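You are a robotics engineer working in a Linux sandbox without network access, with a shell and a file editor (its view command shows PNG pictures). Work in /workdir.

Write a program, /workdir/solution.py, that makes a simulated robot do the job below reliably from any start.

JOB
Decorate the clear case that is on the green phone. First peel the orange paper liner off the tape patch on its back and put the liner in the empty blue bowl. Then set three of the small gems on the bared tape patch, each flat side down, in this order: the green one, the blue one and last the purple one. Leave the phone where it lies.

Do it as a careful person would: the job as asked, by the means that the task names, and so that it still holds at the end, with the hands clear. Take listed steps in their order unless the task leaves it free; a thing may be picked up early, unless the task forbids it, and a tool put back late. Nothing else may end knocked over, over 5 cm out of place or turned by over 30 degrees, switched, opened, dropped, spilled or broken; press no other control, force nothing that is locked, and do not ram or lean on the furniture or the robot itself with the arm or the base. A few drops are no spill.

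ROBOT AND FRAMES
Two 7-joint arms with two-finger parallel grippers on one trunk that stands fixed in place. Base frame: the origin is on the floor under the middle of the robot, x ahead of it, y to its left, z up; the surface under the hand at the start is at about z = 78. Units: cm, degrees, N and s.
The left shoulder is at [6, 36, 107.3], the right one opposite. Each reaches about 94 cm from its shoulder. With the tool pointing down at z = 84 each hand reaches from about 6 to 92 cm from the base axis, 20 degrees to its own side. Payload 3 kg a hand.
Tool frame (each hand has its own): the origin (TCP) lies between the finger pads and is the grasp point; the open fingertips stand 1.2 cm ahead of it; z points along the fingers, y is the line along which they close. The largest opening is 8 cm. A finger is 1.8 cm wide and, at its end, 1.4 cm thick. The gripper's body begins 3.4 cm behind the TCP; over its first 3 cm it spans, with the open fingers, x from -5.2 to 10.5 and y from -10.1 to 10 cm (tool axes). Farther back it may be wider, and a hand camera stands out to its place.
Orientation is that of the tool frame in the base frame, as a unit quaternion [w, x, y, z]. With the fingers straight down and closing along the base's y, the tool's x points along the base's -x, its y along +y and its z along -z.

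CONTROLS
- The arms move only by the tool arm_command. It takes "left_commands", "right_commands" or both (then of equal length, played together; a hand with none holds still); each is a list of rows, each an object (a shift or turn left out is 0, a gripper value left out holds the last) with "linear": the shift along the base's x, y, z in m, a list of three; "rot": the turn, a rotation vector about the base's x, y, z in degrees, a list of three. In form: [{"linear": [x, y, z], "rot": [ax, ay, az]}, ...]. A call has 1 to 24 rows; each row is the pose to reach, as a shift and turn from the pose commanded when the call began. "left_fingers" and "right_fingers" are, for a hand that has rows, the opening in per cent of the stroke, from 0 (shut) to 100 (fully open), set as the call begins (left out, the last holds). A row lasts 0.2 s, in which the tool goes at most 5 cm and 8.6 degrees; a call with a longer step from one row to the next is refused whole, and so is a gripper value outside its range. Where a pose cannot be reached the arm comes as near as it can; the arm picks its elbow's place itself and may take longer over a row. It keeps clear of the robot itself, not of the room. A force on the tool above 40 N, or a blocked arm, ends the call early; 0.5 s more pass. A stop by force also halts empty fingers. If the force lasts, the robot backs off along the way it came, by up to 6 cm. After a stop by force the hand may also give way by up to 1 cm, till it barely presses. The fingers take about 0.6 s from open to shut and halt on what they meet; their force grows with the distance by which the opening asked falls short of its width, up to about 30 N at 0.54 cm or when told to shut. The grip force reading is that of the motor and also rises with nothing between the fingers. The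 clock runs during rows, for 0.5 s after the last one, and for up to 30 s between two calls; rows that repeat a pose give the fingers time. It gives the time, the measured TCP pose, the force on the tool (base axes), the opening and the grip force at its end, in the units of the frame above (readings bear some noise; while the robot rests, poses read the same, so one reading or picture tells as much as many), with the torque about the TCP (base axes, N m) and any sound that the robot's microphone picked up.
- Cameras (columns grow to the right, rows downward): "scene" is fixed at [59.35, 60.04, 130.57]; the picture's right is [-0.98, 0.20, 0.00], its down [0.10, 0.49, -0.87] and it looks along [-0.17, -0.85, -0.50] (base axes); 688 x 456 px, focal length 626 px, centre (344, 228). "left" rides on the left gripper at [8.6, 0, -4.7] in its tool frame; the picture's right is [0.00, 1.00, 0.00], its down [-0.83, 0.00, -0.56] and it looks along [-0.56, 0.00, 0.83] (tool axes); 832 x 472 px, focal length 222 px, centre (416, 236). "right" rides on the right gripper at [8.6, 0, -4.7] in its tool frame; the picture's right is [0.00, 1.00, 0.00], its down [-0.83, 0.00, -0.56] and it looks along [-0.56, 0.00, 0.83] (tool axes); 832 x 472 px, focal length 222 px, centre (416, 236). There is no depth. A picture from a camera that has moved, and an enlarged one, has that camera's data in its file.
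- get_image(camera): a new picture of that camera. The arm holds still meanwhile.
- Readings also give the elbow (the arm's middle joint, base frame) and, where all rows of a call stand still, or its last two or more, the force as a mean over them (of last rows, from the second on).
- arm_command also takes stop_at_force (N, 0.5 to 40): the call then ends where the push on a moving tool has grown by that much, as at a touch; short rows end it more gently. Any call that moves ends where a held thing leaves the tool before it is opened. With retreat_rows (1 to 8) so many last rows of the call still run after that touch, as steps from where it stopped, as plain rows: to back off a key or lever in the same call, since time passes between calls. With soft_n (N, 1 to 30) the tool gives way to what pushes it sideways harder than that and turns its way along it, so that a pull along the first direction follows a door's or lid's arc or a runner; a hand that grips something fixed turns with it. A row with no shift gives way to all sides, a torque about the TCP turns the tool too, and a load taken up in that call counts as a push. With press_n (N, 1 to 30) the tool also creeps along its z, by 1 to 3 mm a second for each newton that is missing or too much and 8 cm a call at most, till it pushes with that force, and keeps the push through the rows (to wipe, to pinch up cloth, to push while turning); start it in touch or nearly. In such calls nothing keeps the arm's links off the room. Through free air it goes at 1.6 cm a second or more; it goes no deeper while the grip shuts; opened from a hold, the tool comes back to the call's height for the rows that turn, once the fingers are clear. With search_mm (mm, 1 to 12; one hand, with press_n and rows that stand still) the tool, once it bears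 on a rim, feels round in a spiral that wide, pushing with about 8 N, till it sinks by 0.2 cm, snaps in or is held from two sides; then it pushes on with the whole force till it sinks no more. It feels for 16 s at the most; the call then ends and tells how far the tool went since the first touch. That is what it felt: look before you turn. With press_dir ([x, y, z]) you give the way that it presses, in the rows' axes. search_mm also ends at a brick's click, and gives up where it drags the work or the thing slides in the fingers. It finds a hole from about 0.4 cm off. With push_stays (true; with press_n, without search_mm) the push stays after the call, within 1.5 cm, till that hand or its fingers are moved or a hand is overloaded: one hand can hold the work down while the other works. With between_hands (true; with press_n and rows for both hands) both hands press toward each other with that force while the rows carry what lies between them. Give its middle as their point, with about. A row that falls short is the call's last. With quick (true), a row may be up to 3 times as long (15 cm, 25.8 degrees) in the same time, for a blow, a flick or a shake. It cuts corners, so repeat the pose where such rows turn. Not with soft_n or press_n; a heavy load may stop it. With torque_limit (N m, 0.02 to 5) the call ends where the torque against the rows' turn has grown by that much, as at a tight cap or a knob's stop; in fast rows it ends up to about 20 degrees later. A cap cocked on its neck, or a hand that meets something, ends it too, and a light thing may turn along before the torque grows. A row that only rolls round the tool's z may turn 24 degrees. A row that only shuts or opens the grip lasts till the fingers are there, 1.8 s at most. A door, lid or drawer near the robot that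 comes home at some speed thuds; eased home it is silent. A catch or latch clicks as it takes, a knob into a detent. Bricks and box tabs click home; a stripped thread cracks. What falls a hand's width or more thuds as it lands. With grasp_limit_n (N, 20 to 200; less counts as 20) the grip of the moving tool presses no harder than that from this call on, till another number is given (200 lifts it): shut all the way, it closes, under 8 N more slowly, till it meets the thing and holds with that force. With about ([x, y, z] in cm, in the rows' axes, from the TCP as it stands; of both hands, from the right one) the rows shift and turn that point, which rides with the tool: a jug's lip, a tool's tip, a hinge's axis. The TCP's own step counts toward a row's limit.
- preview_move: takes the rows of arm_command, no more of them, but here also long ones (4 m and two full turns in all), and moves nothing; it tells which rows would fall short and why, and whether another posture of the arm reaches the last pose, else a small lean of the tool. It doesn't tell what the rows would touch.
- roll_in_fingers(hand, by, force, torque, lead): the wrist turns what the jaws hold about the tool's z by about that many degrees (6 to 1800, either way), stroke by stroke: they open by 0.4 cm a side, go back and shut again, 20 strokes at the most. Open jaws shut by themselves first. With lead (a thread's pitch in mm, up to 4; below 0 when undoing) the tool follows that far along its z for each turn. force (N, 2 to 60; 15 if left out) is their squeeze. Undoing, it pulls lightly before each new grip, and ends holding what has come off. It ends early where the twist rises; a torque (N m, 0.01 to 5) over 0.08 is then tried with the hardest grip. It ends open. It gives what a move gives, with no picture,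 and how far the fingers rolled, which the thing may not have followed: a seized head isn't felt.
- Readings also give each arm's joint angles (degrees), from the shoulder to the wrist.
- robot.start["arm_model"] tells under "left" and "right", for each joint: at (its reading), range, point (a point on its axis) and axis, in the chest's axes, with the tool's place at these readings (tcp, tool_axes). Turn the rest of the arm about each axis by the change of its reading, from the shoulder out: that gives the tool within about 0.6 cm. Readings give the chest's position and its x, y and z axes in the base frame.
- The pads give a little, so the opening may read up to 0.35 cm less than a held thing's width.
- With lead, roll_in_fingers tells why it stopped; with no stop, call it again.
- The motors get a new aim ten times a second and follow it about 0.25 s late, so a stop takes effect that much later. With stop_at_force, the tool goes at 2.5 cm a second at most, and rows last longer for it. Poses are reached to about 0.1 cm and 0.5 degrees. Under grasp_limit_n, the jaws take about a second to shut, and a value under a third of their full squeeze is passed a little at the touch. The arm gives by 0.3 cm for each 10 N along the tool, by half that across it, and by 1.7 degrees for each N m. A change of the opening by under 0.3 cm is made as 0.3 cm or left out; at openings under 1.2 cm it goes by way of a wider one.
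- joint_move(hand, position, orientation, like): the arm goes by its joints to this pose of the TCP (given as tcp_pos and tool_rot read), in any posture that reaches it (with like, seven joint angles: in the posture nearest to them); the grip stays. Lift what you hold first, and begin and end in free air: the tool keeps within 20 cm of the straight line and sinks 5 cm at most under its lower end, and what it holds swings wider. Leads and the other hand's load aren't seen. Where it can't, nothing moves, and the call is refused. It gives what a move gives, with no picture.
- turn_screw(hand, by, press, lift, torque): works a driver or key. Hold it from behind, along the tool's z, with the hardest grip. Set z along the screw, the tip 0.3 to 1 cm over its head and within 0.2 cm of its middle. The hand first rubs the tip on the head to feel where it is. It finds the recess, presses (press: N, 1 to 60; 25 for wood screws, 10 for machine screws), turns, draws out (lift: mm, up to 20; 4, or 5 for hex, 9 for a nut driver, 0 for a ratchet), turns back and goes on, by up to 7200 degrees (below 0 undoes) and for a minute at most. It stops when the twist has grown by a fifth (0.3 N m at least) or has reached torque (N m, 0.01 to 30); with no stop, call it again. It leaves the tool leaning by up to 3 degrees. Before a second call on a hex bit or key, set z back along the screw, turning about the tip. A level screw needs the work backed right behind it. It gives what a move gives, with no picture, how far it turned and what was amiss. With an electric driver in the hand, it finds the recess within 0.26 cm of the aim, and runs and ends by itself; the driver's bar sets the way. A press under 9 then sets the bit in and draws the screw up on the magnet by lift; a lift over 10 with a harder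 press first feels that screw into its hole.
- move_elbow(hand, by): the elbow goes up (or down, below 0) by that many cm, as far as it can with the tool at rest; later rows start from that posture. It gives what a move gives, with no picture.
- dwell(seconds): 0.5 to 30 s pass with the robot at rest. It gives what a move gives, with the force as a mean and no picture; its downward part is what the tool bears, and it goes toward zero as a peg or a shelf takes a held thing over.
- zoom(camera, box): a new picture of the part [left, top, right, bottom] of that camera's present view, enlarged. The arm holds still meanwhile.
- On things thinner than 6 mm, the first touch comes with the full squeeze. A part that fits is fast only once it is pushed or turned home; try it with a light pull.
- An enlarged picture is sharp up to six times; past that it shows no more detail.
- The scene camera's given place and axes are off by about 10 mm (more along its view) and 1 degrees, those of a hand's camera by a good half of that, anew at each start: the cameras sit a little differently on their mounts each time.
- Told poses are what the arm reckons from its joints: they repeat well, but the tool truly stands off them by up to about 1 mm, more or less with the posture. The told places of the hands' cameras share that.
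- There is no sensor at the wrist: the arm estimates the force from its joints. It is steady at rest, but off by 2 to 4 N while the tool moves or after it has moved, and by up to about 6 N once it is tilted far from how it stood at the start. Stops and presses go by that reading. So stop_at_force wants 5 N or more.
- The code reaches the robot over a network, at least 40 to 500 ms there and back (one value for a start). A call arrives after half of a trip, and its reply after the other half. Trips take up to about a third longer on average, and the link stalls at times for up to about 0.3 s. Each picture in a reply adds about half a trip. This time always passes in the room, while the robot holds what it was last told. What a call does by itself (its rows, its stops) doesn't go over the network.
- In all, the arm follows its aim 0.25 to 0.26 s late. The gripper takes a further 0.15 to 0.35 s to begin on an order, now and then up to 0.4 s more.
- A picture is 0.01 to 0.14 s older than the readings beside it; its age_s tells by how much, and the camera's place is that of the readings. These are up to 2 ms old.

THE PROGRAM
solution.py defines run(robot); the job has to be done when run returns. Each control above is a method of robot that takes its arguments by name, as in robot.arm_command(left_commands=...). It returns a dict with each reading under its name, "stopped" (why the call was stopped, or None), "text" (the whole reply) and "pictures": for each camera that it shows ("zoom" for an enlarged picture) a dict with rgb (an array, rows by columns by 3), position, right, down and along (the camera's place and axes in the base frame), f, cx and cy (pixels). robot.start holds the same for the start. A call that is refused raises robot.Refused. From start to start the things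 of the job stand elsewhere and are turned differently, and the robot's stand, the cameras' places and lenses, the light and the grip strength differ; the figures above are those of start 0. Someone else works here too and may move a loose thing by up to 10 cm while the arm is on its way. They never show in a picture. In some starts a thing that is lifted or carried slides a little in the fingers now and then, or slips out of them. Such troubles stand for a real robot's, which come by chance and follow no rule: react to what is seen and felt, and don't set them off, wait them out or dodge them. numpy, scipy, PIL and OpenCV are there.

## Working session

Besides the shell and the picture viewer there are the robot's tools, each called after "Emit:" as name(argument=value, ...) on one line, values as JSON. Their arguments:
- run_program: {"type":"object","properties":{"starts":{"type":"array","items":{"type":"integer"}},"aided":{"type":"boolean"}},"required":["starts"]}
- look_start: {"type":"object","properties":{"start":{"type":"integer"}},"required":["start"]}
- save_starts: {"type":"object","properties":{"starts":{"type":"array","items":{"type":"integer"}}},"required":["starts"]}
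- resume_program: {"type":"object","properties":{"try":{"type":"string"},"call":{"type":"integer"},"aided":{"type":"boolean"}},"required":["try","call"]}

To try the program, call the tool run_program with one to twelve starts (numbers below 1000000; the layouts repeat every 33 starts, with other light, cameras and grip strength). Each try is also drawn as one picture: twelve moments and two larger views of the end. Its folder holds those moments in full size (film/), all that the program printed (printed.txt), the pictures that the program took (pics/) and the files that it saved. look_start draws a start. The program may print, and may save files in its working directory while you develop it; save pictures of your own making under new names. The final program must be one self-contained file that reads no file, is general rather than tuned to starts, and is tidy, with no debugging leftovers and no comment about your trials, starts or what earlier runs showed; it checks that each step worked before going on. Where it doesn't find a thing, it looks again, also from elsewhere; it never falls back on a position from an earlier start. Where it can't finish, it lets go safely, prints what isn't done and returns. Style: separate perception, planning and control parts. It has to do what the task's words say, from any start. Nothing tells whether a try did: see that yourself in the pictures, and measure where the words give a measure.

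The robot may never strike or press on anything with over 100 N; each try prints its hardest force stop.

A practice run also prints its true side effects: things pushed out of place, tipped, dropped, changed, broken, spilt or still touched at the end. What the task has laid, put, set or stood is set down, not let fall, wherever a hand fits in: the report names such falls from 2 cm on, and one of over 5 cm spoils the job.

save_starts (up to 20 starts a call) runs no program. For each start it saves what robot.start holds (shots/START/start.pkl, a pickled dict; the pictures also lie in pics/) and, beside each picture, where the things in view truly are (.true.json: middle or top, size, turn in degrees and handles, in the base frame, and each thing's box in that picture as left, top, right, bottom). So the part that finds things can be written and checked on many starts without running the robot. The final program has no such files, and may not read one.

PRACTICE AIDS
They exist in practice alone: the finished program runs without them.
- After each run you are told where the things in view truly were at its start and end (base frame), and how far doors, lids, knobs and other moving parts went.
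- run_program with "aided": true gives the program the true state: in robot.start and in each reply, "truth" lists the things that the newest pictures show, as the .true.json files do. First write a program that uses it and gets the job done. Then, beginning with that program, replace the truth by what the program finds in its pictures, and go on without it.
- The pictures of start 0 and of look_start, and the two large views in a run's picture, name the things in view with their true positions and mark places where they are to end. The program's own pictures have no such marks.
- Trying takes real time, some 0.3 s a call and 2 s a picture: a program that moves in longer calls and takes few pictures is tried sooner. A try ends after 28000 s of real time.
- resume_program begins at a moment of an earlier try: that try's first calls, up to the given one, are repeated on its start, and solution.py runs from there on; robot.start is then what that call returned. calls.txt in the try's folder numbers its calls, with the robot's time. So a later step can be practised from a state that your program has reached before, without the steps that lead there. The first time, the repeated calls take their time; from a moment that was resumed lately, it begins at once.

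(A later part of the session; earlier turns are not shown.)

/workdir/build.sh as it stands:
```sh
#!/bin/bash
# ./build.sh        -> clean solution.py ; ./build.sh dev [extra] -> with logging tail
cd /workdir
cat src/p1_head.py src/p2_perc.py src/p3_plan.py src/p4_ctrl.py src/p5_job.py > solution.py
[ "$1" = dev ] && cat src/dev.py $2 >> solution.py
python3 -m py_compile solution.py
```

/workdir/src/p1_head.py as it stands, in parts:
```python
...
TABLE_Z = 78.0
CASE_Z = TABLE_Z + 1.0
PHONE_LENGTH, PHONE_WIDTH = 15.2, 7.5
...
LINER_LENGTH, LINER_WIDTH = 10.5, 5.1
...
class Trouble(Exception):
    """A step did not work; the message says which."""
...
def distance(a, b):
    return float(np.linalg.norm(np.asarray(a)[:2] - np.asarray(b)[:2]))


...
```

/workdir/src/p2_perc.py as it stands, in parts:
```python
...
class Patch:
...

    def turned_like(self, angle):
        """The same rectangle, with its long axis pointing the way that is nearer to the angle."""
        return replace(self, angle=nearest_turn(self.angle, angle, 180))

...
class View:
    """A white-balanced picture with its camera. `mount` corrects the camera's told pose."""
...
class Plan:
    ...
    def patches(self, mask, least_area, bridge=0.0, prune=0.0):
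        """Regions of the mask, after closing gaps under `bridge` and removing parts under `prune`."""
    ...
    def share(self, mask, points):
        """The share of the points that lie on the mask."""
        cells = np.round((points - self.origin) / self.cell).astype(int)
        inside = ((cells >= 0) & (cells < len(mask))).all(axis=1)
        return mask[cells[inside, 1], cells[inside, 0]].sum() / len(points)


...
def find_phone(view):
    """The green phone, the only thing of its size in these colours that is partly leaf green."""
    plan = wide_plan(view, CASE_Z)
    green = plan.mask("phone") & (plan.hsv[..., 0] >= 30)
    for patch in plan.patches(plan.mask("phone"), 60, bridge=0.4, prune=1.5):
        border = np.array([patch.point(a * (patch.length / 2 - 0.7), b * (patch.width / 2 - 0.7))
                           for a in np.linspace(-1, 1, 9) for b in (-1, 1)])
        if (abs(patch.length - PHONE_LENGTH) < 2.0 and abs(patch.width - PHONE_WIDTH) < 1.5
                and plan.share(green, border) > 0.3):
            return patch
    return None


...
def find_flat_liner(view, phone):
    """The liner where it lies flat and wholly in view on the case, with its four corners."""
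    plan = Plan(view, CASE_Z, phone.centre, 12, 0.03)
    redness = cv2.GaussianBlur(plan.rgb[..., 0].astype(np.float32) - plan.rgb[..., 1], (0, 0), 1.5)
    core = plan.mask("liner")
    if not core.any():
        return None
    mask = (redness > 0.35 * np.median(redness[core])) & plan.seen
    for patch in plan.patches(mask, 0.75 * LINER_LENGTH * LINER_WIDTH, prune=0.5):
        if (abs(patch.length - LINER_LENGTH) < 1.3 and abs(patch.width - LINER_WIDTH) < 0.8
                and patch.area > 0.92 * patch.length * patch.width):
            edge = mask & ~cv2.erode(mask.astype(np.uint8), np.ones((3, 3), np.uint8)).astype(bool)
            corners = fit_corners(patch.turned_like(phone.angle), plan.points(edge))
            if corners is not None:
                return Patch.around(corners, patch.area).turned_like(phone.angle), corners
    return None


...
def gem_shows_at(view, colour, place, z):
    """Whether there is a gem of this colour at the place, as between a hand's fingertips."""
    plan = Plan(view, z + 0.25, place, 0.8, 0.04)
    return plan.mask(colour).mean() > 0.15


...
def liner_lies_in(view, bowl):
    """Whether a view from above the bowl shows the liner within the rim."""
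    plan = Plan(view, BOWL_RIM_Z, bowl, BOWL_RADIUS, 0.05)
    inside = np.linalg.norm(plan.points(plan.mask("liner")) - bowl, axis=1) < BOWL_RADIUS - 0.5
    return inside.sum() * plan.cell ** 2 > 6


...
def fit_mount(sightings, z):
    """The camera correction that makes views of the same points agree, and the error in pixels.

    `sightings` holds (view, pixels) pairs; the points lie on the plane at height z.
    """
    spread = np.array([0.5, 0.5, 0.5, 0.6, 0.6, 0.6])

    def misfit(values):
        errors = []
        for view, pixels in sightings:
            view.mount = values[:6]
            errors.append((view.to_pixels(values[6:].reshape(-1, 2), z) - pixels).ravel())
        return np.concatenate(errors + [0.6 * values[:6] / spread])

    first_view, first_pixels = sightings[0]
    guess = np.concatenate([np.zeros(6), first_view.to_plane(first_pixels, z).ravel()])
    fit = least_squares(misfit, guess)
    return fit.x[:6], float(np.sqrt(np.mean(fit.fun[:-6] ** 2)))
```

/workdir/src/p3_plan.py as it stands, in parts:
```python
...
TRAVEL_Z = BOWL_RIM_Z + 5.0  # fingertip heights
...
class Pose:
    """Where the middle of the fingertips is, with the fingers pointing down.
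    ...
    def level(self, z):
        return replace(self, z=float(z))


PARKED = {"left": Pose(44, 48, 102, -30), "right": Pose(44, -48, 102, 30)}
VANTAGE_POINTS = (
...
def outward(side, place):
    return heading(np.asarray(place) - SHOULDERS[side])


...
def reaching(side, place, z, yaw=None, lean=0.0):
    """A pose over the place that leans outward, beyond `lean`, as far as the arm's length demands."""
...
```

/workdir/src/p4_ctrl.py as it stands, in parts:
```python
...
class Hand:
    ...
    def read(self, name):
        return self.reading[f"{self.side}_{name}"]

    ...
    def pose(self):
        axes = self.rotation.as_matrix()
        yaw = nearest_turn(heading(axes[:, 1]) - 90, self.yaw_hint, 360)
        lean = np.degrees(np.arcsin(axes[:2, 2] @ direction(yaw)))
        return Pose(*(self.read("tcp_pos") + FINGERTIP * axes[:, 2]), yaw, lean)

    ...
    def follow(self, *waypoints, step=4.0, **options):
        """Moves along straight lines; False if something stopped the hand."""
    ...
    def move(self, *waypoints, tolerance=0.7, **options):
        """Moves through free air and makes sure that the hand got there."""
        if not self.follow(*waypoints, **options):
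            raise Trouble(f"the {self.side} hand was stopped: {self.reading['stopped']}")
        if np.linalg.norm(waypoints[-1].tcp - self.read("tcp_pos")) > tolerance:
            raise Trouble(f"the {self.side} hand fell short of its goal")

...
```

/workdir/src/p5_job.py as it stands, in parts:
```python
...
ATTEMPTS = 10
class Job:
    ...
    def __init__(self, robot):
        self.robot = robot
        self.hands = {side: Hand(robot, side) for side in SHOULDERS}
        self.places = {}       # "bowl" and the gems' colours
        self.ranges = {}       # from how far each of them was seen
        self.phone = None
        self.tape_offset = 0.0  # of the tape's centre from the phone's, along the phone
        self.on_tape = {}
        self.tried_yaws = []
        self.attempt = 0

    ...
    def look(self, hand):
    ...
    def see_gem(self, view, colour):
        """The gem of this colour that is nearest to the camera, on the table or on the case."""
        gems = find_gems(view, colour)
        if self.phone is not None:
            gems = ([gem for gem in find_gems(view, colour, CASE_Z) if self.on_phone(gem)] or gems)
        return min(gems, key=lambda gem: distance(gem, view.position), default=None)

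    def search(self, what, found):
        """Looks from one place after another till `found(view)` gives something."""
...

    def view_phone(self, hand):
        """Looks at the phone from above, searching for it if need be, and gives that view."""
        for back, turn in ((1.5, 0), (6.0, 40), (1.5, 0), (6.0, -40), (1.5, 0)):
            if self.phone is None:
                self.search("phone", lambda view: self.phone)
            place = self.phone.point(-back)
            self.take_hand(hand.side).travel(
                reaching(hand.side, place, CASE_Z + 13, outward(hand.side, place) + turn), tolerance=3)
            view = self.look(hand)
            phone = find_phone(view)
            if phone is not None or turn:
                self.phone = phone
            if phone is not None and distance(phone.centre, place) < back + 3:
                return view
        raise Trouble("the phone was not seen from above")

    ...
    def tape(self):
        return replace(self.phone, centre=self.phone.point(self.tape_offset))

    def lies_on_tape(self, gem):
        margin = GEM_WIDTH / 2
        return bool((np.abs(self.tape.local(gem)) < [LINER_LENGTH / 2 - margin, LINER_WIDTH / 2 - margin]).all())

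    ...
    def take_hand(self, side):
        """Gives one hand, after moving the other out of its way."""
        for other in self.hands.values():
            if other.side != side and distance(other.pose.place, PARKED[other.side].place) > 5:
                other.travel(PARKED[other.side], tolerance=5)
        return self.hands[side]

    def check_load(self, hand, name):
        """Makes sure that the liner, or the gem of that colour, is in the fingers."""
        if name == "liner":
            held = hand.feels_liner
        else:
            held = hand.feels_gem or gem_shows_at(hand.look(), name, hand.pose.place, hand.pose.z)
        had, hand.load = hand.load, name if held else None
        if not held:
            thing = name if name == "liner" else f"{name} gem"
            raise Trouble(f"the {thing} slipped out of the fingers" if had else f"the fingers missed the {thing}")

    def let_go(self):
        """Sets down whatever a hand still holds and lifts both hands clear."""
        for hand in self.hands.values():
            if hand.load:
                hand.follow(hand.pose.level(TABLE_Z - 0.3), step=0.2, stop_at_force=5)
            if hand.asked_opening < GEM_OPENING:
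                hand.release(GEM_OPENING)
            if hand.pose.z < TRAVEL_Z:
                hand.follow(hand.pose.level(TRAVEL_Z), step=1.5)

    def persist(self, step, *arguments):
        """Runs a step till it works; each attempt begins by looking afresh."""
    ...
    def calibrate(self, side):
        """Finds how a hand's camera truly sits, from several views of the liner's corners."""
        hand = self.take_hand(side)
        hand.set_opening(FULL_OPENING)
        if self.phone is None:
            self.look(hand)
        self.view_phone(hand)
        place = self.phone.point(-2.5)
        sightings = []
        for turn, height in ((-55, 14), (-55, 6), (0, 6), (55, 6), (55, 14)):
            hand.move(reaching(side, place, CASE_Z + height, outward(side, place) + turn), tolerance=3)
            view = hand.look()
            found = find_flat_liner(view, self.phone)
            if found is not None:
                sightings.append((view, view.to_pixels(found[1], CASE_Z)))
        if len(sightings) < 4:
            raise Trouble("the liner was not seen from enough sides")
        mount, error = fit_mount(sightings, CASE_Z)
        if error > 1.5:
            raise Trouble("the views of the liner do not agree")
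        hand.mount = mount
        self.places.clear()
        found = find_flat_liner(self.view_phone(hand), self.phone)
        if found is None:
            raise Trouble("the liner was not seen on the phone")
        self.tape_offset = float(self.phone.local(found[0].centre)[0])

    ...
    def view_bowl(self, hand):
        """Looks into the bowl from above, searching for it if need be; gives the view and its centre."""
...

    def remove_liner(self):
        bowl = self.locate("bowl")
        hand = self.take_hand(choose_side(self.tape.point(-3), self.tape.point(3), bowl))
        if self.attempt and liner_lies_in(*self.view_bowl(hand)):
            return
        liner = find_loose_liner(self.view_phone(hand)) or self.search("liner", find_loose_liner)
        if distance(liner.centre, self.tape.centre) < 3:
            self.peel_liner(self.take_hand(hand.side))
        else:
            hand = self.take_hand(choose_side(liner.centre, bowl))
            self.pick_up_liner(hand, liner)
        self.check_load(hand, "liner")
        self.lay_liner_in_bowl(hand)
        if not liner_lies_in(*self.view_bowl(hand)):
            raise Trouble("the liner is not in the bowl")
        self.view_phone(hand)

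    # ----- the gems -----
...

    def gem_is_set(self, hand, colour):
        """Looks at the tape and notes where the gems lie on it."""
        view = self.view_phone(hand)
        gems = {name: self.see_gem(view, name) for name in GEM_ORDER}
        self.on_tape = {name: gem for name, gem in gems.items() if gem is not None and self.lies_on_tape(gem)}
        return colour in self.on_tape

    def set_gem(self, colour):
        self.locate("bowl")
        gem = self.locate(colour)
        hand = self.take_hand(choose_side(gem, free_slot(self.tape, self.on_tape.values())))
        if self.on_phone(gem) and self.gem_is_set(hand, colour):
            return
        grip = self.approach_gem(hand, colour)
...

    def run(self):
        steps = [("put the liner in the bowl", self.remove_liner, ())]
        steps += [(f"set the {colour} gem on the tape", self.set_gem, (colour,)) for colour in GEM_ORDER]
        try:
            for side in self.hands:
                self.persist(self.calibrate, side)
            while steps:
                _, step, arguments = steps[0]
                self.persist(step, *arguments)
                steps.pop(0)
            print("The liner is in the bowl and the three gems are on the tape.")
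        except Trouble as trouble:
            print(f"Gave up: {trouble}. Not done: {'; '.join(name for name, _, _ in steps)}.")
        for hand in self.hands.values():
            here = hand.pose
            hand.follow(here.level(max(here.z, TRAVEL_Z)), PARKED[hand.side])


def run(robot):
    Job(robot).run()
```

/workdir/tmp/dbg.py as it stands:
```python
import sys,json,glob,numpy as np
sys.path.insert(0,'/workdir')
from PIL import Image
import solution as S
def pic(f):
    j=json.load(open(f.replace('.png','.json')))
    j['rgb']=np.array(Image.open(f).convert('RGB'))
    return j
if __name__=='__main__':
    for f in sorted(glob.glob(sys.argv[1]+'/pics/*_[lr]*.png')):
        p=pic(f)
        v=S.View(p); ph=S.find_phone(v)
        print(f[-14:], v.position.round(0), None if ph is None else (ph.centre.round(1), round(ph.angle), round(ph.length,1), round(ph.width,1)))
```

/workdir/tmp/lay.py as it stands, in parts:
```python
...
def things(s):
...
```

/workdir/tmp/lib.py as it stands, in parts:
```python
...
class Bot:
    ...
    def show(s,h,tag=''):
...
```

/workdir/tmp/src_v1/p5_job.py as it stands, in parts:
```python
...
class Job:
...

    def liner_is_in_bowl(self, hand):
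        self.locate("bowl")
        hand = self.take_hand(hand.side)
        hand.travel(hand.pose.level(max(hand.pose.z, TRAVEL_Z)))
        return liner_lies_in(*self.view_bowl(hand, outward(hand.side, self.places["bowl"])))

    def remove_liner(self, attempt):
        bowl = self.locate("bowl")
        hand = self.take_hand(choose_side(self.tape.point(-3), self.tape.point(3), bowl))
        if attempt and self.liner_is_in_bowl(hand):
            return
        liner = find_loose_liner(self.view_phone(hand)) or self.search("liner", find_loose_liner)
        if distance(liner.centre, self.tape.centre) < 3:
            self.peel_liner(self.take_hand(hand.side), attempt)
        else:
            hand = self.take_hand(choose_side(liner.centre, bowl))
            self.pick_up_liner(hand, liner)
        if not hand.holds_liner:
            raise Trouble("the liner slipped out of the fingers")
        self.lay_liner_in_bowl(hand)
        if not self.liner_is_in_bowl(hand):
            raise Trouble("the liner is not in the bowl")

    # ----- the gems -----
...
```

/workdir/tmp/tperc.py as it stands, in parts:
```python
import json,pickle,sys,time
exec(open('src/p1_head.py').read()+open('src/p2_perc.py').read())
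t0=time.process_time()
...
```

```bash
cd /workdir
python3 - <<'E'
import re
def sub(f,a,b):
    s=open(f).read(); assert s.count(a)==1,(f,a,s.count(a)); open(f,'w').write(s.replace(a,b))
P='src/p2_perc.py'
sub(P,'''    def turned_like(self, angle):''','''    def resembles(self, length, width):
        """Whether it has this shape, and this size as far as an uncorrected camera can tell."""
        along, across = self.length / length, self.width / width
        return abs(along / across - 1) < 0.16 and 0.75 < (along + across) / 2 < 1.3

    def turned_like(self, angle):''')
sub(P,'''        if (abs(patch.length - PHONE_LENGTH) < 2.0 and abs(patch.width - PHONE_WIDTH) < 1.5
                and plan.share(green, border) > 0.3):
''','''        if patch.resembles(PHONE_LENGTH, PHONE_WIDTH) and plan.share(green, border) > 0.3:
''')
sub(P,'''    for patch in plan.patches(mask, 0.75 * LINER_LENGTH * LINER_WIDTH, prune=0.5):
        if (abs(patch.length - LINER_LENGTH) < 1.3 and abs(patch.width - LINER_WIDTH) < 0.8
                and patch.area > 0.92 * patch.length * patch.width):
''','''    for patch in plan.patches(mask, 0.5 * LINER_LENGTH * LINER_WIDTH, prune=0.5):
        if patch.resembles(LINER_LENGTH, LINER_WIDTH) and patch.area > 0.92 * patch.length * patch.width:
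''')
sub(P,"spread = np.array([0.5, 0.5, 0.5, 0.6, 0.6, 0.6])","spread = np.array([0.5, 0.5, 1.0, 0.6, 0.6, 0.6])")
sub('src/p3_plan.py','PARKED = {"left": Pose(44, 48, 102, -30), "right": Pose(44, -48, 102, 30)}','PARKED = {"left": Pose(44, 48, 118, -30), "right": Pose(44, -48, 118, 30)}')
J='src/p5_job.py'
sub(J,'''            if other.side != side and distance(other.pose.place, PARKED[other.side].place) > 5:''','''            if other.side != side and np.linalg.norm(other.pose.tcp - PARKED[other.side].tcp) > 5:''')
sub(J,'''    def check_load(self, hand, name):
        """Makes sure that the liner, or the gem of that colour, is in the fingers."""
        if name == "liner":
            held = hand.feels_liner
        else:
            held = hand.feels_gem or gem_shows_at(hand.look(), name, hand.pose.place, hand.pose.z)
        had, hand.load = hand.load, name if held else None
        if not held:
''','''    @staticmethod
    def holds(hand, name):
        """Whether the liner, or the gem of that colour, is in the fingers."""
        if name == "liner":
            return hand.feels_liner
        return hand.feels_gem or gem_shows_at(hand.look(), name, hand.pose.place, hand.pose.z)

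    def check_load(self, hand, name):
        had, hand.load = hand.load, name if self.holds(hand, name) else None
        if not hand.load:
''')
sub(J,'''            if hand.load:
                hand.follow(hand.pose.level(TABLE_Z - 0.3)''','''            if hand.load and self.holds(hand, hand.load):
                hand.follow(hand.pose.level(TABLE_Z - 0.3)''')
E
cat tmp/tperc.py; grep -h "^MOUNT" runs/0{26,28,30}_start*/log.txt | sed 's/MOUNT//' | cut -c1-60 | sort -u | head -40
```

```text
import json,pickle,sys,time
exec(open('src/p1_head.py').read()+open('src/p2_perc.py').read())
t0=time.process_time()
for s in range(33):
    st=pickle.load(open(f'shots/{s}/start.pkl','rb'))
    for cam in ('left','right'):
        v=View(st['pictures'][cam])
        T=json.load(open(f'shots/{s}/pics/000_{cam}.true.json'))['things']
        def tr(n): return [t for t in T if t['name']==n]
        o=f'{s} {cam[0]}'
        L=tr('orange tape liner')[0]; ph=np.array(L['centre'][:2])+[1.3,.15]
        p=find_phone(v); o+=' phone '+('NONE' if p is None else f'{distance(p.centre,ph):.1f} {p.length:.1f}x{p.width:.1f} {p.angle:.0f}')
        l=find_flat_liner(v,ph); o+=' liner '+('NONE' if l is None else f'{distance(l[0].centre,L["centre"]):.1f} {l[0].length:.1f}x{l[0].width:.1f}')
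        b=find_bowl(v); B=tr('soaking bowl'); o+=' bowl '+(('miss' if B and 'box' in B[0] else '-') if b is None else f'{distance(b,B[0]["centre"]):.1f}' if B else 'FALSE')
        G=[t for t in tr('flat-back gem') if t['centre'][2]<78.4]; n=0
        for c in GEM_ORDER:
            for g in find_gems(v,c):
                d=min([distance(g,t['centre']) for t in G]+[99]); o+=f' {c[0]}:{d:.1f}'+(' FALSE%s'%g.round() if d>3 else ''); n+=1
        k=sum('box' in t for t in G)
        if n<k: o+=f' MISSED {k-n}'
        print(o)
print(time.process_time()-t0)
 5 [ 0.05 -0.19 -0.8  -0.63 -0.4  -0.3 ] 0.18
 5 [ 0.09  0.32 -1.13 -0.25 -0.61 -0.42] 0.16
 5 [ 0.14 -0.39 -0.68  0.17  0.13  0.14] 0.15
 5 [ 0.18 -0.04  1.01  0.06 -0.34 -0.18] 0.14
 5 [ 0.18 -0.04  1.02  0.04 -0.41 -0.3 ] 0.2
 5 [ 0.19  0.33 -0.35  0.26  0.1   0.13] 0.12
 5 [ 0.21 -0.2   0.19 -0.5  -0.21 -0.09] 0.16
 5 [ 0.22  0.51 -0.29  0.04 -0.51 -0.31] 0.1
 5 [ 0.35  0.11  0.26  0.54 -0.05 -0.03] 0.22
 5 [ 0.37  0.4  -0.8  -0.41  0.3   0.27] 0.25
 5 [ 0.39 -0.2   1.14 -0.1  -0.08  0.02] 0.13
 5 [ 0.4  -0.18  1.13 -0.15 -0.05  0.07] 0.11
 5 [ 0.46  0.41 -0.67 -0.46 -0.18 -0.02] 0.09
 5 [ 0.47  0.33  0.38 -0.   -0.24 -0.04] 0.17
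 5 [ 0.49  0.45  0.6  -0.54  0.55  0.51] 0.16
 5 [ 0.53  0.51  0.09 -0.08  0.17  0.24] 0.21
 5 [ 0.64  0.02 -0.69  0.01 -0.08  0.16] 0.12
 5 [ 0.73 -0.01 -0.77 -0.13 -0.27  0.01] 0.1
 5 [-0.05 -0.5  -0.36  0.11 -0.08 -0.06] 0.11
 5 [-0.07  0.46  0.28 -0.04  0.56  0.36] 0.16
 5 [-0.15 -0.15 -0.48 -0.03 -0.14 -0.13] 0.19
 5 [-0.19  0.43  1.11 -0.16  0.58  0.32] 0.13
 5 [-0.2  -0.11  0.7  -0.09  0.08 -0.01] 0.12
 5 [-0.22 -0.12  0.68 -0.09  0.09 -0.02] 0.13
 5 [-0.24  0.42  1.13 -0.11  0.48  0.25] 0.18
 5 [-0.26 -0.04 -0.15  0.12  0.34  0.14] 0.15
 5 [-0.26 -0.07 -0.12  0.2   0.33  0.13] 0.23
 5 [-0.31 -0.01 -0.53 -0.92  0.41  0.21] 0.17
 5 [-0.32 -0.02 -0.52 -0.88  0.41  0.2 ] 0.13
 5 [-0.38 -0.11 -0.08 -0.36 -0.23 -0.26] 0.14
 5 [-0.47 -0.46  0.13  0.24 -0.01 -0.12] 0.1
 5 [-0.5  -0.01  0.61  0.43  0.03 -0.11] 0.21
 5 [-0.51 -0.04 -0.61 -0.32  0.3   0.08] 0.16
 5 [0.35 0.04 0.03 0.46 0.03 0.13] 0.15
```

```bash
cd /workdir && ./build.sh && cat > tmp/tph.py <<'E'
from dbg import *
from lay import things
import re,collections
from multiprocessing import Pool
def liner(s):
    return np.array([t for t in things(s%33) if t['name']=='orange tape liner'][0]['centre'][:2])+[1.3,.15]
def one(f):
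    s=int(re.search(r'(?:start|shots/)(\d+)',f).group(1))
    v=S.View(pic(f)); p=S.find_phone(v)
    if p is None: return None
    return f,round(S.distance(p.centre,liner(s)),1),round(p.length,1),round(p.width,1)
F=glob.glob('/workdir/shots/*/pics/000_[lr]*t.png')+glob.glob('/workdir/runs/0[23][0-9]_start*/pics/*_[lr]*t.png')
with Pool(8) as P: R=P.map(one,F)
ok=[r for r in R if r]
print(len(F),len(ok),sum(r[1]>3 for r in ok))
for r in sorted(ok,key=lambda r:-r[1])[:8]: print(r)
E
cd tmp && nproc && time python3 tph.py
```

```text
2
1175 948 5
('/workdir/runs/028_start17/pics/153_left.png', 4.4, 15.5, 8.3)
('/workdir/runs/026_start1/pics/162_right.png', 4.1, 13.9, 7.0)
('/workdir/runs/030_start10/pics/189_right.png', 3.4, 17.9, 8.2)
('/workdir/runs/030_start8/pics/186_right.png', 3.3, 16.7, 7.3)
('/workdir/runs/028_start6/pics/188_left.png', 3.1, 16.3, 8.0)
('/workdir/runs/028_start17/pics/150_left.png', 2.8, 15.3, 8.1)
('/workdir/runs/026_start1/pics/124_right.png', 2.7, 15.3, 7.3)
('/workdir/runs/026_start1/pics/158_right.png', 2.5, 15.2, 7.4)
real	0m47.981s
user	1m27.793s
sys	0m2.373s
```

```bash
cd /workdir && python3 - <<'E'
def sub(f,a,b):
    s=open(f).read(); assert s.count(a)==1,(f,a,s.count(a)); open(f,'w').write(s.replace(a,b))
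J='src/p5_job.py'
sub(J,'''    def view_phone(self, hand):
        """Looks at the phone from above, searching for it if need be, and gives that view."""
        for back, turn in ((1.5, 0), (6.0, 40), (1.5, 0), (6.0, -40), (1.5, 0)):
''','''    def view_phone(self, hand, from_side=0):
        """Looks at the phone from above, searching for it if need be, and gives that view."""
        for back, turn in ((1.5, from_side), (6.0, 40), (1.5, 0), (6.0, -40), (1.5, 0)):
''')
sub(J,'''            if phone is not None or turn:
''','''            if phone is not None or back > 1.5:
''')
sub(J,'''    def gem_is_set(self, hand, colour):
        """Looks at the tape and notes where the gems lie on it."""
        view = self.view_phone(hand)
        gems = {name: self.see_gem(view, name) for name in GEM_ORDER}
        self.on_tape = {name: gem for name, gem in gems.items() if gem is not None and self.lies_on_tape(gem)}
        return colour in self.on_tape
''','''    def gem_is_set(self, hand, colour):
        """Notes where gems lie on the tape, from more sides if one that should be there does not show."""
        expected, self.on_tape = {colour, *self.on_tape}, {}
        for from_side in (0, 35, -35):
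            view = self.view_phone(hand, from_side)
            for name in GEM_ORDER:
                gem = self.see_gem(view, name)
                if gem is not None and self.lies_on_tape(gem):
                    self.on_tape[name] = gem
            if expected <= self.on_tape.keys():
                break
        return colour in self.on_tape
''')
s=open(J).read()
i=s.index('    def run(self):'); j=s.index('def run(robot):')
s=s[:i]+'''    def steps_left(self):
        """What is still to do, in order: (words, step, arguments)."""
        steps = [] if self.liner_in_bowl else [("put the liner in the bowl", self.remove_liner, ())]
        return steps + [(f"set the {colour} gem on the tape", self.set_gem, (colour,))
                        for colour in GEM_ORDER if colour not in self.on_tape]

    def run(self):
        try:
            for side in self.hands:
                self.persist(self.calibrate, side)
            for _ in range(ATTEMPTS):
                for _, step, arguments in self.steps_left()[:1]:
                    self.persist(step, *arguments)
        except Trouble as trouble:
            print(f"Gave up: {trouble}.")
        for hand in self.hands.values():
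            here = hand.pose
            hand.follow(here.level(max(here.z, TRAVEL_Z)), PARKED[hand.side])
        left = [words for words, _, _ in self.steps_left()]
        print(f"Not done: {'; '.join(left)}." if left else "The liner is in the bowl and the gems are on the tape.")


'''+s[j:]
open(J,'w').write(s)
sub(J,'''        self.on_tape = {}
        self.tried_yaws = []
''','''        self.liner_in_bowl = False
        self.on_tape = {}
        self.tried_yaws = []
''')
sub(J,'''        if self.attempt and liner_lies_in(*self.view_bowl(hand)):
            return
''','''        if self.attempt and self.liner_is_in_bowl(hand):
            return
''')
sub(J,'''        if not liner_lies_in(*self.view_bowl(hand)):
            raise Trouble("the liner is not in the bowl")
        self.view_phone(hand)
''','''        if not self.liner_is_in_bowl(hand):
            raise Trouble("the liner is not in the bowl")
''')
sub(J,'''    def remove_liner(self):
''','''    def liner_is_in_bowl(self, hand):
        """Looks into the bowl and, if the liner is there, at how the bared phone lies."""
        self.liner_in_bowl = liner_lies_in(*self.view_bowl(hand))
        if self.liner_in_bowl:
            self.view_phone(hand)
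        return self.liner_in_bowl

    def remove_liner(self):
''')
sub(J,'''        for turn, height in ((-55, 14), (-55, 6), (0, 6), (55, 6), (55, 14)):
            hand.move(reaching(side, place, CASE_Z + height, outward(side, place) + turn), tolerance=3)
''','''        for turn, height in ((-55, 14), (-55, 6), (0, 6), (55, 6), (55, 14)):
            yaw = outward(side, place) + turn * (1 - 0.2 * (self.attempt % 3))
            hand.move(reaching(side, place, CASE_Z + height + self.attempt % 4, yaw), tolerance=3)
''')
E
./build.sh dev
```

```text
(no output)
```

Emit:
run_program(starts=[5,9,12,13,15,16], aided=true)

```text
start 5: the program ran to its end; ended at 303 s after 178 calls; force stops 0; side effects: none; picture: runs/032_start5/film.png
truly, at the start (base frame, cm): orange tape liner middle [63.6, 4.9, 79.0], its own corners [[58.2, 7.1, 79.0], [58.5, 2.0, 79.0], [69.0, 2.8, 79.0], [68.6, 7.9, 79.0]], 100% lying open; soaking bowl middle [37.1, -28.2, 81.0], turned -99.0 degrees; flat-back gem middle [76.3, 3.3, 78.2], turned 5.0 degrees; taped case back top [63.7, 5.0, 79.0], turned -86.0 degrees; flat-back gem middle [48.8, 36.5, 78.2], turned -90.0 degrees; flat-back gem middle [53.6, 5.7, 78.2], turned -51.0 degrees; denim phone case middle [67.0, -28.5, 78.9], turned -89.0 degrees; water bead pouch middle [64.7, 16.4, 78.6]; yellow backdrop board middle [66.5, -33.5, 78.2], turned -91.0 degrees; spoon middle [55.5, 41.0, 78.9], turned -82.0 degrees; bead bowl middle [69.0, 41.0, 80.8], turned -90.0 degrees; denim pocket middle [62.2, -41.2, 78.6], its own corners [[58.0, -37.6, 78.5], [57.3, -43.6, 78.5], [62.2, -44.8, 78.8], [63.1, -37.6, 78.7]], 77% lying open; clear phone case middle [64.9, 5.1, 78.5], turned -86.0 degrees; phone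 middle [64.9, 5.1, 78.5], turned -86.0 degrees; brass jeans button middle [72.0, -41.5, 78.6], turned -90.0 degrees; charging pad middle [88.0, 28.5, 78.4], turned -90.0 degrees
truly, at the end (base frame, cm): orange tape liner middle [37.5, -28.3, 80.9], its own corners [[36.0, -24.9, 78.7], [35.8, -25.0, 78.7], [37.8, -33.7, 82.0], [42.1, -30.9, 82.3]], 71% lying open; soaking bowl middle [37.1, -28.2, 81.0], turned -99.0 degrees; flat-back gem middle [60.5, 4.9, 79.3], turned 39.0 degrees; taped case back top [63.5, 5.1, 79.0], turned -86.0 degrees; flat-back gem middle [63.4, 5.0, 79.3], turned -87.0 degrees; flat-back gem middle [66.3, 5.2, 79.3], turned -14.0 degrees; glue gun plug middle [55.0, -74.2, 93.4], turned 180.0 degrees; loaded glue stick middle [64.8, -61.4, 90.7], slid to 0.0 (shut 0.0, open 4.6); glue gun switch middle [70.6, -60.4, 89.0], slid to -0.0 (shut 0.0, open 0.8); spoon middle [55.5, 41.0, 78.9], turned -82.0 degrees; glue gun middle [68.2, -60.8, 84.2], turned 10.0 degrees
truly, parts that move: rubber roll turns from 0 (shut) to 360 (open) degrees: 0 at the start, 0 to 0 on the way, 0 at the end; phone power key slides from 0 (shut) to 0 (open) mm: -0 at the start, -0 to -0 on the way, -0 at the end; power key cover slides from 0 (shut) to 1 (open) mm: -0 at the start, -0 to -0 on the way, -0 at the end; loaded glue stick slides from 0 (shut) to 46 (open) mm: 0 at the start, 0 to 0 on the way, 0 at the end; glue gun switch slides from 0 (shut) to 8 (open) mm: -0 at the start, -0 to -0 on the way, -0 at the end; kitchen scale tare button slides from 0 (shut) to 2 (open) mm: -0 at the start, -0 to -0 on the way, -0 at the end
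The liner is in the bowl and the gems are on the tape.

start 9: the program ran to its end; ended at 315 s after 187 calls; force stops 1, the hardest at 40 N; side effects: none; picture: runs/032_start9/film.png
truly, at the start (base frame, cm): orange tape liner middle [63.6, 4.9, 79.0], its own corners [[58.1, 7.1, 79.0], [58.5, 2.0, 79.0], [69.0, 2.8, 79.0], [68.6, 7.9, 79.0]], 100% lying open; soaking bowl middle [40.1, -32.1, 81.0], turned -155.0 degrees; flat-back gem middle [59.4, -11.2, 78.2], turned -127.0 degrees; taped case back top [63.7, 5.0, 79.0], turned -86.0 degrees; flat-back gem middle [35.9, 17.5, 78.2], turned -3.0 degrees; flat-back gem middle [42.0, 3.0, 78.2], turned 17.0 degrees; water bead pouch middle [64.7, 16.4, 78.6]; spoon middle [55.5, 41.0, 78.9], turned -82.0 degrees; clear phone case middle [64.9, 5.1, 78.5], turned -86.0 degrees; phone middle [64.9, 5.1, 78.5], turned -86.0 degrees; denim phone case middle [67.0, -28.5, 78.9], turned -89.0 degrees; bead bowl middle [69.0, 41.0, 80.8], turned -90.0 degrees; yellow backdrop board middle [66.5, -33.5, 78.2], turned -91.0 degrees; denim pocket middle [62.2, -41.1, 78.6], its own corners [[58.0, -37.6, 78.5], [57.3, -43.6, 78.5], [62.2, -44.8, 78.8], [63.1, -37.6, 78.7]], 77% lying open; brass jeans button middle [72.0, -41.5, 78.6], turned -90.0 degrees; rubber hand roller middle [85.1, 2.9, 78.8], turned -86.0 degrees
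truly, at the end (base frame, cm): orange tape liner middle [40.6, -32.1, 79.7], its own corners [[38.1, -27.8, 80.1], [39.7, -29.4, 78.7], [41.2, -37.2, 80.6], [44.9, -33.6, 80.7]], 62% lying open; soaking bowl middle [40.1, -32.1, 81.0], turned -155.0 degrees; flat-back gem middle [60.6, 4.7, 79.3], turned -173.0 degrees; taped case back top [63.6, 5.1, 79.0], turned -83.0 degrees; flat-back gem middle [63.5, 4.9, 79.3], turned -59.0 degrees; flat-back gem middle [66.3, 5.4, 79.3], turned 68.0 degrees; glue gun plug middle [55.0, -74.2, 93.4], turned 180.0 degrees; loaded glue stick middle [64.8, -61.4, 90.7], slid to 0.0 (shut 0.0, open 4.6); glue gun switch middle [70.6, -60.4, 89.0], slid to -0.0 (shut 0.0, open 0.8); spoon middle [55.5, 41.0, 78.9], turned -82.0 degrees; glue gun middle [68.2, -60.8, 84.2], turned 10.0 degrees
truly, parts that move: loaded glue stick slides from 0 (shut) to 46 (open) mm: 0 at the start, 0 to 0 on the way, 0 at the end; glue gun switch slides from 0 (shut) to 8 (open) mm: -0 at the start, -0 to -0 on the way, -0 at the end; rubber roll turns from 0 (shut) to 360 (open) degrees: 0 at the start, 0 to 0 on the way, 0 at the end; phone power key slides from 0 (shut) to 0 (open) mm: -0 at the start, -0 to -0 on the way, -0 at the end; glue gun trigger slides from 0 (shut) to 11 (open) mm: -0 at the start, -0 to -0 on the way, -0 at the end
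The liner is in the bowl and the gems are on the tape.

start 12: the program ran to its end; ended at 340 s after 190 calls; force stops 0; side effects: none; picture: runs/032_start12/film.png
truly, at the start (base frame, cm): orange tape liner middle [58.6, 4.9, 79.0], its own corners [[53.2, 7.1, 79.0], [53.5, 2.0, 79.0], [64.0, 2.8, 79.0], [63.6, 7.9, 79.0]], 100% lying open; soaking bowl middle [32.9, -14.6, 81.0], turned -137.0 degrees; flat-back gem middle [53.6, -1.7, 78.2], turned 88.0 degrees; taped case back top [58.7, 5.0, 79.0], turned -86.0 degrees; flat-back gem middle [29.9, 14.0, 78.2], turned -32.0 degrees; flat-back gem middle [21.8, 4.4, 78.2], turned 9.0 degrees; denim phone case middle [62.0, -28.5, 78.9], turned -89.0 degrees; spoon middle [50.5, 41.0, 78.9], turned -82.0 degrees; yellow backdrop board middle [61.5, -33.5, 78.2], turned -91.0 degrees; water bead pouch middle [59.7, 16.4, 78.6]; clear phone case middle [59.9, 5.1, 78.5], turned -86.0 degrees; phone middle [59.9, 5.1, 78.5], turned -86.0 degrees; bead bowl middle [64.0, 41.0, 80.8], turned -90.0 degrees; denim pocket middle [57.2, -41.2, 78.6], its own corners [[53.0, -37.6, 78.5], [52.3, -43.6, 78.5], [57.2, -44.8, 78.8], [58.1, -37.6, 78.7]], 77% lying open; brass jeans button middle [67.0, -41.5, 78.6], turned -90.0 degrees; flat-back gem middle [82.1, -13.2, 78.6], turned -39.0 degrees
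truly, at the end (base frame, cm): orange tape liner middle [33.3, -14.6, 80.5], its own corners [[31.2, -11.5, 80.3], [30.6, -10.6, 79.8], [33.0, -19.7, 80.4], [37.5, -17.7, 81.7]], 70% lying open; soaking bowl middle [32.9, -14.6, 81.0], turned -137.0 degrees; flat-back gem middle [55.6, 6.1, 79.3], turned 125.0 degrees; taped case back top [58.7, 6.1, 79.0], turned -91.0 degrees; flat-back gem middle [58.6, 6.0, 79.3], turned -99.0 degrees; flat-back gem middle [61.5, 5.8, 79.3], turned -2.0 degrees; left filming lamp switch middle [32.8, -75.9, 110.3], turned to 7.0 degrees (shut -7.0, open 7.0); right filming lamp switch middle [29.2, -75.9, 110.3], turned to 7.0 degrees (shut -7.0, open 7.0); loaded glue stick middle [59.8, -61.4, 90.7], slid to 0.0 (shut 0.0, open 4.6); glue gun plug middle [50.0, -74.2, 93.4], turned 180.0 degrees; glue gun middle [63.2, -60.8, 84.2], turned 10.0 degrees; spoon middle [50.5, 41.0, 78.9], turned -82.0 degrees; denim pocket middle [57.2, -41.2, 78.6], its own corners [[53.0, -37.6, 78.5], [52.3, -43.6, 78.5], [57.2, -44.8, 78.8], [58.1, -37.6, 78.7]], 77% lying open; glue gun trigger middle [64.2, -60.7, 82.7], slid to -0.0 (shut 0.0, open 1.1); bead bowl middle [64.0, 41.0, 80.8], turned -90.0 degrees
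truly, parts that move: left filming lamp switch turns from -7 (shut) to 7 (open) degrees: 7 at the start, 7 to 7 on the way, 7 at the end; right filming lamp switch turns from -7 (shut) to 7 (open) degrees: 7 at the start, 7 to 7 on the way, 7 at the end; loaded glue stick slides from 0 (shut) to 46 (open) mm: 0 at the start, 0 to 0 on the way, 0 at the end; glue gun switch slides from 0 (shut) to 8 (open) mm: -0 at the start, -0 to -0 on the way, -0 at the end; rubber roll turns from 0 (shut) to 360 (open) degrees: 0 at the start, 0 to 0 on the way, 0 at the end; phone power key slides from 0 (shut) to 0 (open) mm: -0 at the start, -0 to -0 on the way, -0 at the end; glue gun trigger slides from 0 (shut) to 11 (open) mm: -0 at the start, -0 to -0 on the way, -0 at the end
The liner is in the bowl and the gems are on the tape.

start 13: the program ran to its end; ended at 322 s after 179 calls; force stops 0; side effects: none; picture: runs/032_start13/film.png
truly, at the start (base frame, cm): orange tape liner middle [68.6, -0.1, 79.0], its own corners [[63.2, 2.1, 79.0], [63.5, -3.0, 79.0], [74.0, -2.2, 79.0], [73.6, 2.9, 79.0]], 100% lying open; soaking bowl middle [47.5, -1.3, 81.0], turned -63.0 degrees; flat-back gem middle [76.8, -13.3, 78.2], turned -26.0 degrees; taped case back top [68.7, 0.0, 79.0], turned -86.0 degrees; flat-back gem middle [62.1, 21.9, 78.2], turned 155.0 degrees; flat-back gem middle [35.2, -8.9, 78.2], turned 141.0 degrees; spoon middle [60.5, 36.0, 78.9], turned -82.0 degrees; bead bowl middle [74.0, 36.0, 80.8], turned -90.0 degrees; water bead pouch middle [69.7, 11.4, 78.6]; denim phone case middle [72.0, -33.5, 78.9], turned -89.0 degrees; yellow backdrop board middle [71.5, -38.5, 78.2], turned -91.0 degrees; dry beads jar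 lid middle [91.0, 39.0, 83.0], turned -90.0 degrees; clear phone case middle [69.9, 0.1, 78.5], turned -86.0 degrees; phone middle [69.9, 0.1, 78.5], turned -86.0 degrees; denim pocket middle [67.2, -46.2, 78.6], its own corners [[63.0, -42.6, 78.5], [62.3, -48.6, 78.5], [67.2, -49.8, 78.8], [68.1, -42.6, 78.7]], 77% lying open; dry beads jar middle [91.0, 39.0, 80.6], turned -90.0 degrees
truly, at the end (base frame, cm): orange tape liner middle [48.1, -2.0, 81.0], its own corners [[44.8, 1.6, 79.8], [45.3, 0.5, 79.1], [50.3, -6.6, 83.3], [53.2, -2.5, 82.7]], 60% lying open; soaking bowl middle [47.5, -1.3, 81.0], turned -63.0 degrees; flat-back gem middle [66.0, -0.2, 79.3], turned -33.0 degrees; taped case back top [69.1, 0.0, 79.0], turned -85.0 degrees; flat-back gem middle [69.0, 0.0, 79.3], turned 175.0 degrees; flat-back gem middle [71.9, 0.4, 79.3], turned 151.0 degrees; right filming lamp switch middle [39.2, -80.9, 110.3], turned to 7.0 degrees (shut -7.0, open 7.0); loaded glue stick middle [69.8, -66.4, 90.7], slid to 0.0 (shut 0.0, open 4.6); glue gun plug middle [60.0, -79.2, 93.4], turned 180.0 degrees
truly, parts that move: right filming lamp switch turns from -7 (shut) to 7 (open) degrees: 7 at the start, 7 to 7 on the way, 7 at the end; loaded glue stick slides from 0 (shut) to 46 (open) mm: 0 at the start, 0 to 0 on the way, 0 at the end; rubber roll turns from 0 (shut) to 360 (open) degrees: 0 at the start, 0 to 0 on the way, 0 at the end; phone power key slides from 0 (shut) to 0 (open) mm: -0 at the start, -0 to -0 on the way, -0 at the end; phone volume up key slides from 0 (shut) to 0 (open) mm: -0 at the start, -0 to -0 on the way, -0 at the end; phone volume down key slides from 0 (shut) to 0 (open) mm: -0 at the start, -0 to -0 on the way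, -0 at the end
The liner is in the bowl and the gems are on the tape.

start 15: the program ran to its end; ended at 335 s after 205 calls; force stops 0; side effects: none; picture: runs/032_start15/film.png
truly, at the start (base frame, cm): orange tape liner middle [63.6, 9.9, 79.0], its own corners [[58.1, 12.1, 79.0], [58.5, 7.0, 79.0], [69.0, 7.8, 79.0], [68.6, 12.9, 79.0]], 100% lying open; soaking bowl middle [31.4, -12.4, 81.0], turned -118.0 degrees; flat-back gem middle [63.6, -4.4, 78.2], turned 26.0 degrees; taped case back top [63.7, 10.0, 79.0], turned -86.0 degrees; flat-back gem middle [46.4, 30.7, 78.2], turned -112.0 degrees; flat-back gem middle [37.2, 2.7, 78.2], turned 8.0 degrees; spoon middle [55.5, 46.0, 78.9], turned -82.0 degrees; denim phone case middle [67.0, -23.5, 78.9], turned -89.0 degrees; bead bowl middle [69.0, 46.0, 80.8], turned -90.0 degrees; water bead pouch middle [64.7, 21.4, 78.6]; yellow backdrop board middle [66.5, -28.5, 78.2], turned -91.0 degrees; clear phone case middle [64.9, 10.1, 78.5], turned -86.0 degrees; phone middle [64.9, 10.1, 78.5], turned -86.0 degrees; denim pocket middle [62.2, -36.1, 78.6], its own corners [[58.0, -32.6, 78.5], [57.3, -38.6, 78.5], [62.2, -39.8, 78.8], [63.1, -32.6, 78.7]], 77% lying open; brass jeans button middle [72.0, -36.5, 78.6], turned -90.0 degrees; dry beads jar lid middle [86.0, 49.0, 83.0], turned -90.0 degrees
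truly, at the end (base frame, cm): orange tape liner middle [32.2, -11.7, 80.1], its own corners [[31.5, -7.3, 80.3], [30.0, -8.8, 80.1], [32.5, -17.0, 80.0], [36.2, -13.5, 80.1]], 59% lying open; soaking bowl middle [31.4, -12.4, 81.0], turned -118.0 degrees; flat-back gem middle [60.5, 9.4, 79.3], turned 68.0 degrees; taped case back top [63.7, 9.7, 79.0], turned -85.0 degrees; flat-back gem middle [63.4, 9.7, 79.3], turned -102.0 degrees; flat-back gem middle [66.2, 10.0, 79.3], turned 54.0 degrees; glue gun plug middle [55.0, -69.2, 93.4], turned 180.0 degrees; loaded glue stick middle [64.8, -56.4, 90.7], slid to 0.0 (shut 0.0, open 4.6); spoon middle [55.5, 46.0, 78.9], turned -82.0 degrees; glue gun middle [68.2, -55.8, 84.2], turned 10.0 degrees; glue gun cord middle [57.2, -65.5, 80.7]
truly, parts that move: loaded glue stick slides from 0 (shut) to 46 (open) mm: 0 at the start, 0 to 0 on the way, 0 at the end; glue gun switch slides from 0 (shut) to 8 (open) mm: -0 at the start, -0 to -0 on the way, -0 at the end; rubber roll turns from 0 (shut) to 360 (open) degrees: 0 at the start, 0 to 0 on the way, 0 at the end; phone power key slides from 0 (shut) to 0 (open) mm: -0 at the start, -0 to -0 on the way, -0 at the end; power key cover slides from 0 (shut) to 1 (open) mm: -0 at the start, -0 to -0 on the way, -0 at the end; glue gun trigger slides from 0 (shut) to 11 (open) mm: -0 at the start, -0 to -0 on the way, -0 at the end; phone volume down key slides from 0 (shut) to 0 (open) mm: -0 at the start, -0 to -0 on the way, -0 at the end; phone volume up key slides from 0 (shut) to 0 (open) mm: -0 at the start, -0 to -0 on the way, -0 at the end
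Trying again: the fingers missed the purple gem.
Trying again: the purple gem has moved.
The liner is in the bowl and the gems are on the tape.

start 16: the program ran to its end; ended at 319 s after 188 calls; force stops 1, the hardest at 40 N; side effects: none; picture: runs/032_start16/film.png
truly, at the start (base frame, cm): orange tape liner middle [63.6, 4.9, 79.0], its own corners [[58.2, 7.1, 79.0], [58.5, 2.0, 79.0], [69.0, 2.8, 79.0], [68.6, 7.9, 79.0]], 100% lying open; soaking bowl middle [38.8, -25.8, 81.0], turned 139.0 degrees; flat-back gem middle [75.3, -5.3, 78.2], turned -178.0 degrees; taped case back top [63.7, 5.0, 79.0], turned -86.0 degrees; flat-back gem middle [60.1, 23.3, 78.2], turned 102.0 degrees; flat-back gem middle [41.9, 19.3, 78.2], turned -51.0 degrees; denim phone case middle [67.0, -28.5, 78.9], turned -89.0 degrees; bead bowl middle [69.0, 41.0, 80.8], turned -90.0 degrees; spoon middle [55.5, 41.0, 78.9], turned -82.0 degrees; yellow backdrop board middle [66.5, -33.5, 78.2], turned -91.0 degrees; water bead pouch middle [64.7, 16.4, 78.6]; denim pocket middle [62.2, -41.2, 78.6], its own corners [[58.0, -37.6, 78.5], [57.3, -43.6, 78.5], [62.2, -44.8, 78.8], [63.1, -37.6, 78.7]], 77% lying open; clear phone case middle [64.9, 5.1, 78.5], turned -86.0 degrees; phone middle [64.9, 5.1, 78.5], turned -86.0 degrees; brass jeans button middle [72.0, -41.5, 78.6], turned -90.0 degrees; dry beads jar lid middle [86.0, 44.0, 83.0], turned -90.0 degrees
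truly, at the end (base frame, cm): orange tape liner middle [38.8, -26.6, 81.1], its own corners [[36.1, -23.4, 78.9], [33.8, -25.9, 80.3], [41.2, -31.2, 82.9], [44.2, -27.3, 81.9]], 84% lying open; soaking bowl middle [38.8, -25.8, 81.0], turned 139.0 degrees; flat-back gem middle [60.8, 5.0, 79.3], turned 110.0 degrees; taped case back top [63.9, 5.0, 79.0], turned -87.0 degrees; flat-back gem middle [63.6, 5.1, 79.3], turned 156.0 degrees; flat-back gem middle [66.5, 5.2, 79.3], turned -25.0 degrees; glue gun plug middle [55.0, -74.2, 93.4], turned 180.0 degrees; loaded glue stick middle [64.8, -61.4, 90.7], slid to 0.0 (shut 0.0, open 4.6); glue gun switch middle [70.6, -60.4, 89.0], slid to -0.0 (shut 0.0, open 0.8); spoon middle [55.5, 41.0, 78.9], turned -82.0 degrees; glue gun middle [68.2, -60.8, 84.2], turned 10.0 degrees
truly, parts that move: loaded glue stick slides from 0 (shut) to 46 (open) mm: 0 at the start, 0 to 0 on the way, 0 at the end; rubber roll turns from 0 (shut) to 360 (open) degrees: 0 at the start, 0 to 0 on the way, 0 at the end; phone power key slides from 0 (shut) to 0 (open) mm: -0 at the start, -0 to -0 on the way, -0 at the end; power key cover slides from 0 (shut) to 1 (open) mm: -0 at the start, -0 to -0 on the way, -0 at the end; glue gun switch slides from 0 (shut) to 8 (open) mm: -0 at the start, -0 to -0 on the way, -0 at the end; phone volume up key slides from 0 (shut) to 0 (open) mm: -0 at the start, -0 to -0 on the way, -0 at the end; phone volume down key slides from 0 (shut) to 0 (open) mm: -0 at the start, -0 to -0 on the way, -0 at the end
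Trying again: the green gem has moved.
Trying again: the green gem has moved.
The liner is in the bowl and the gems are on the tape.
```

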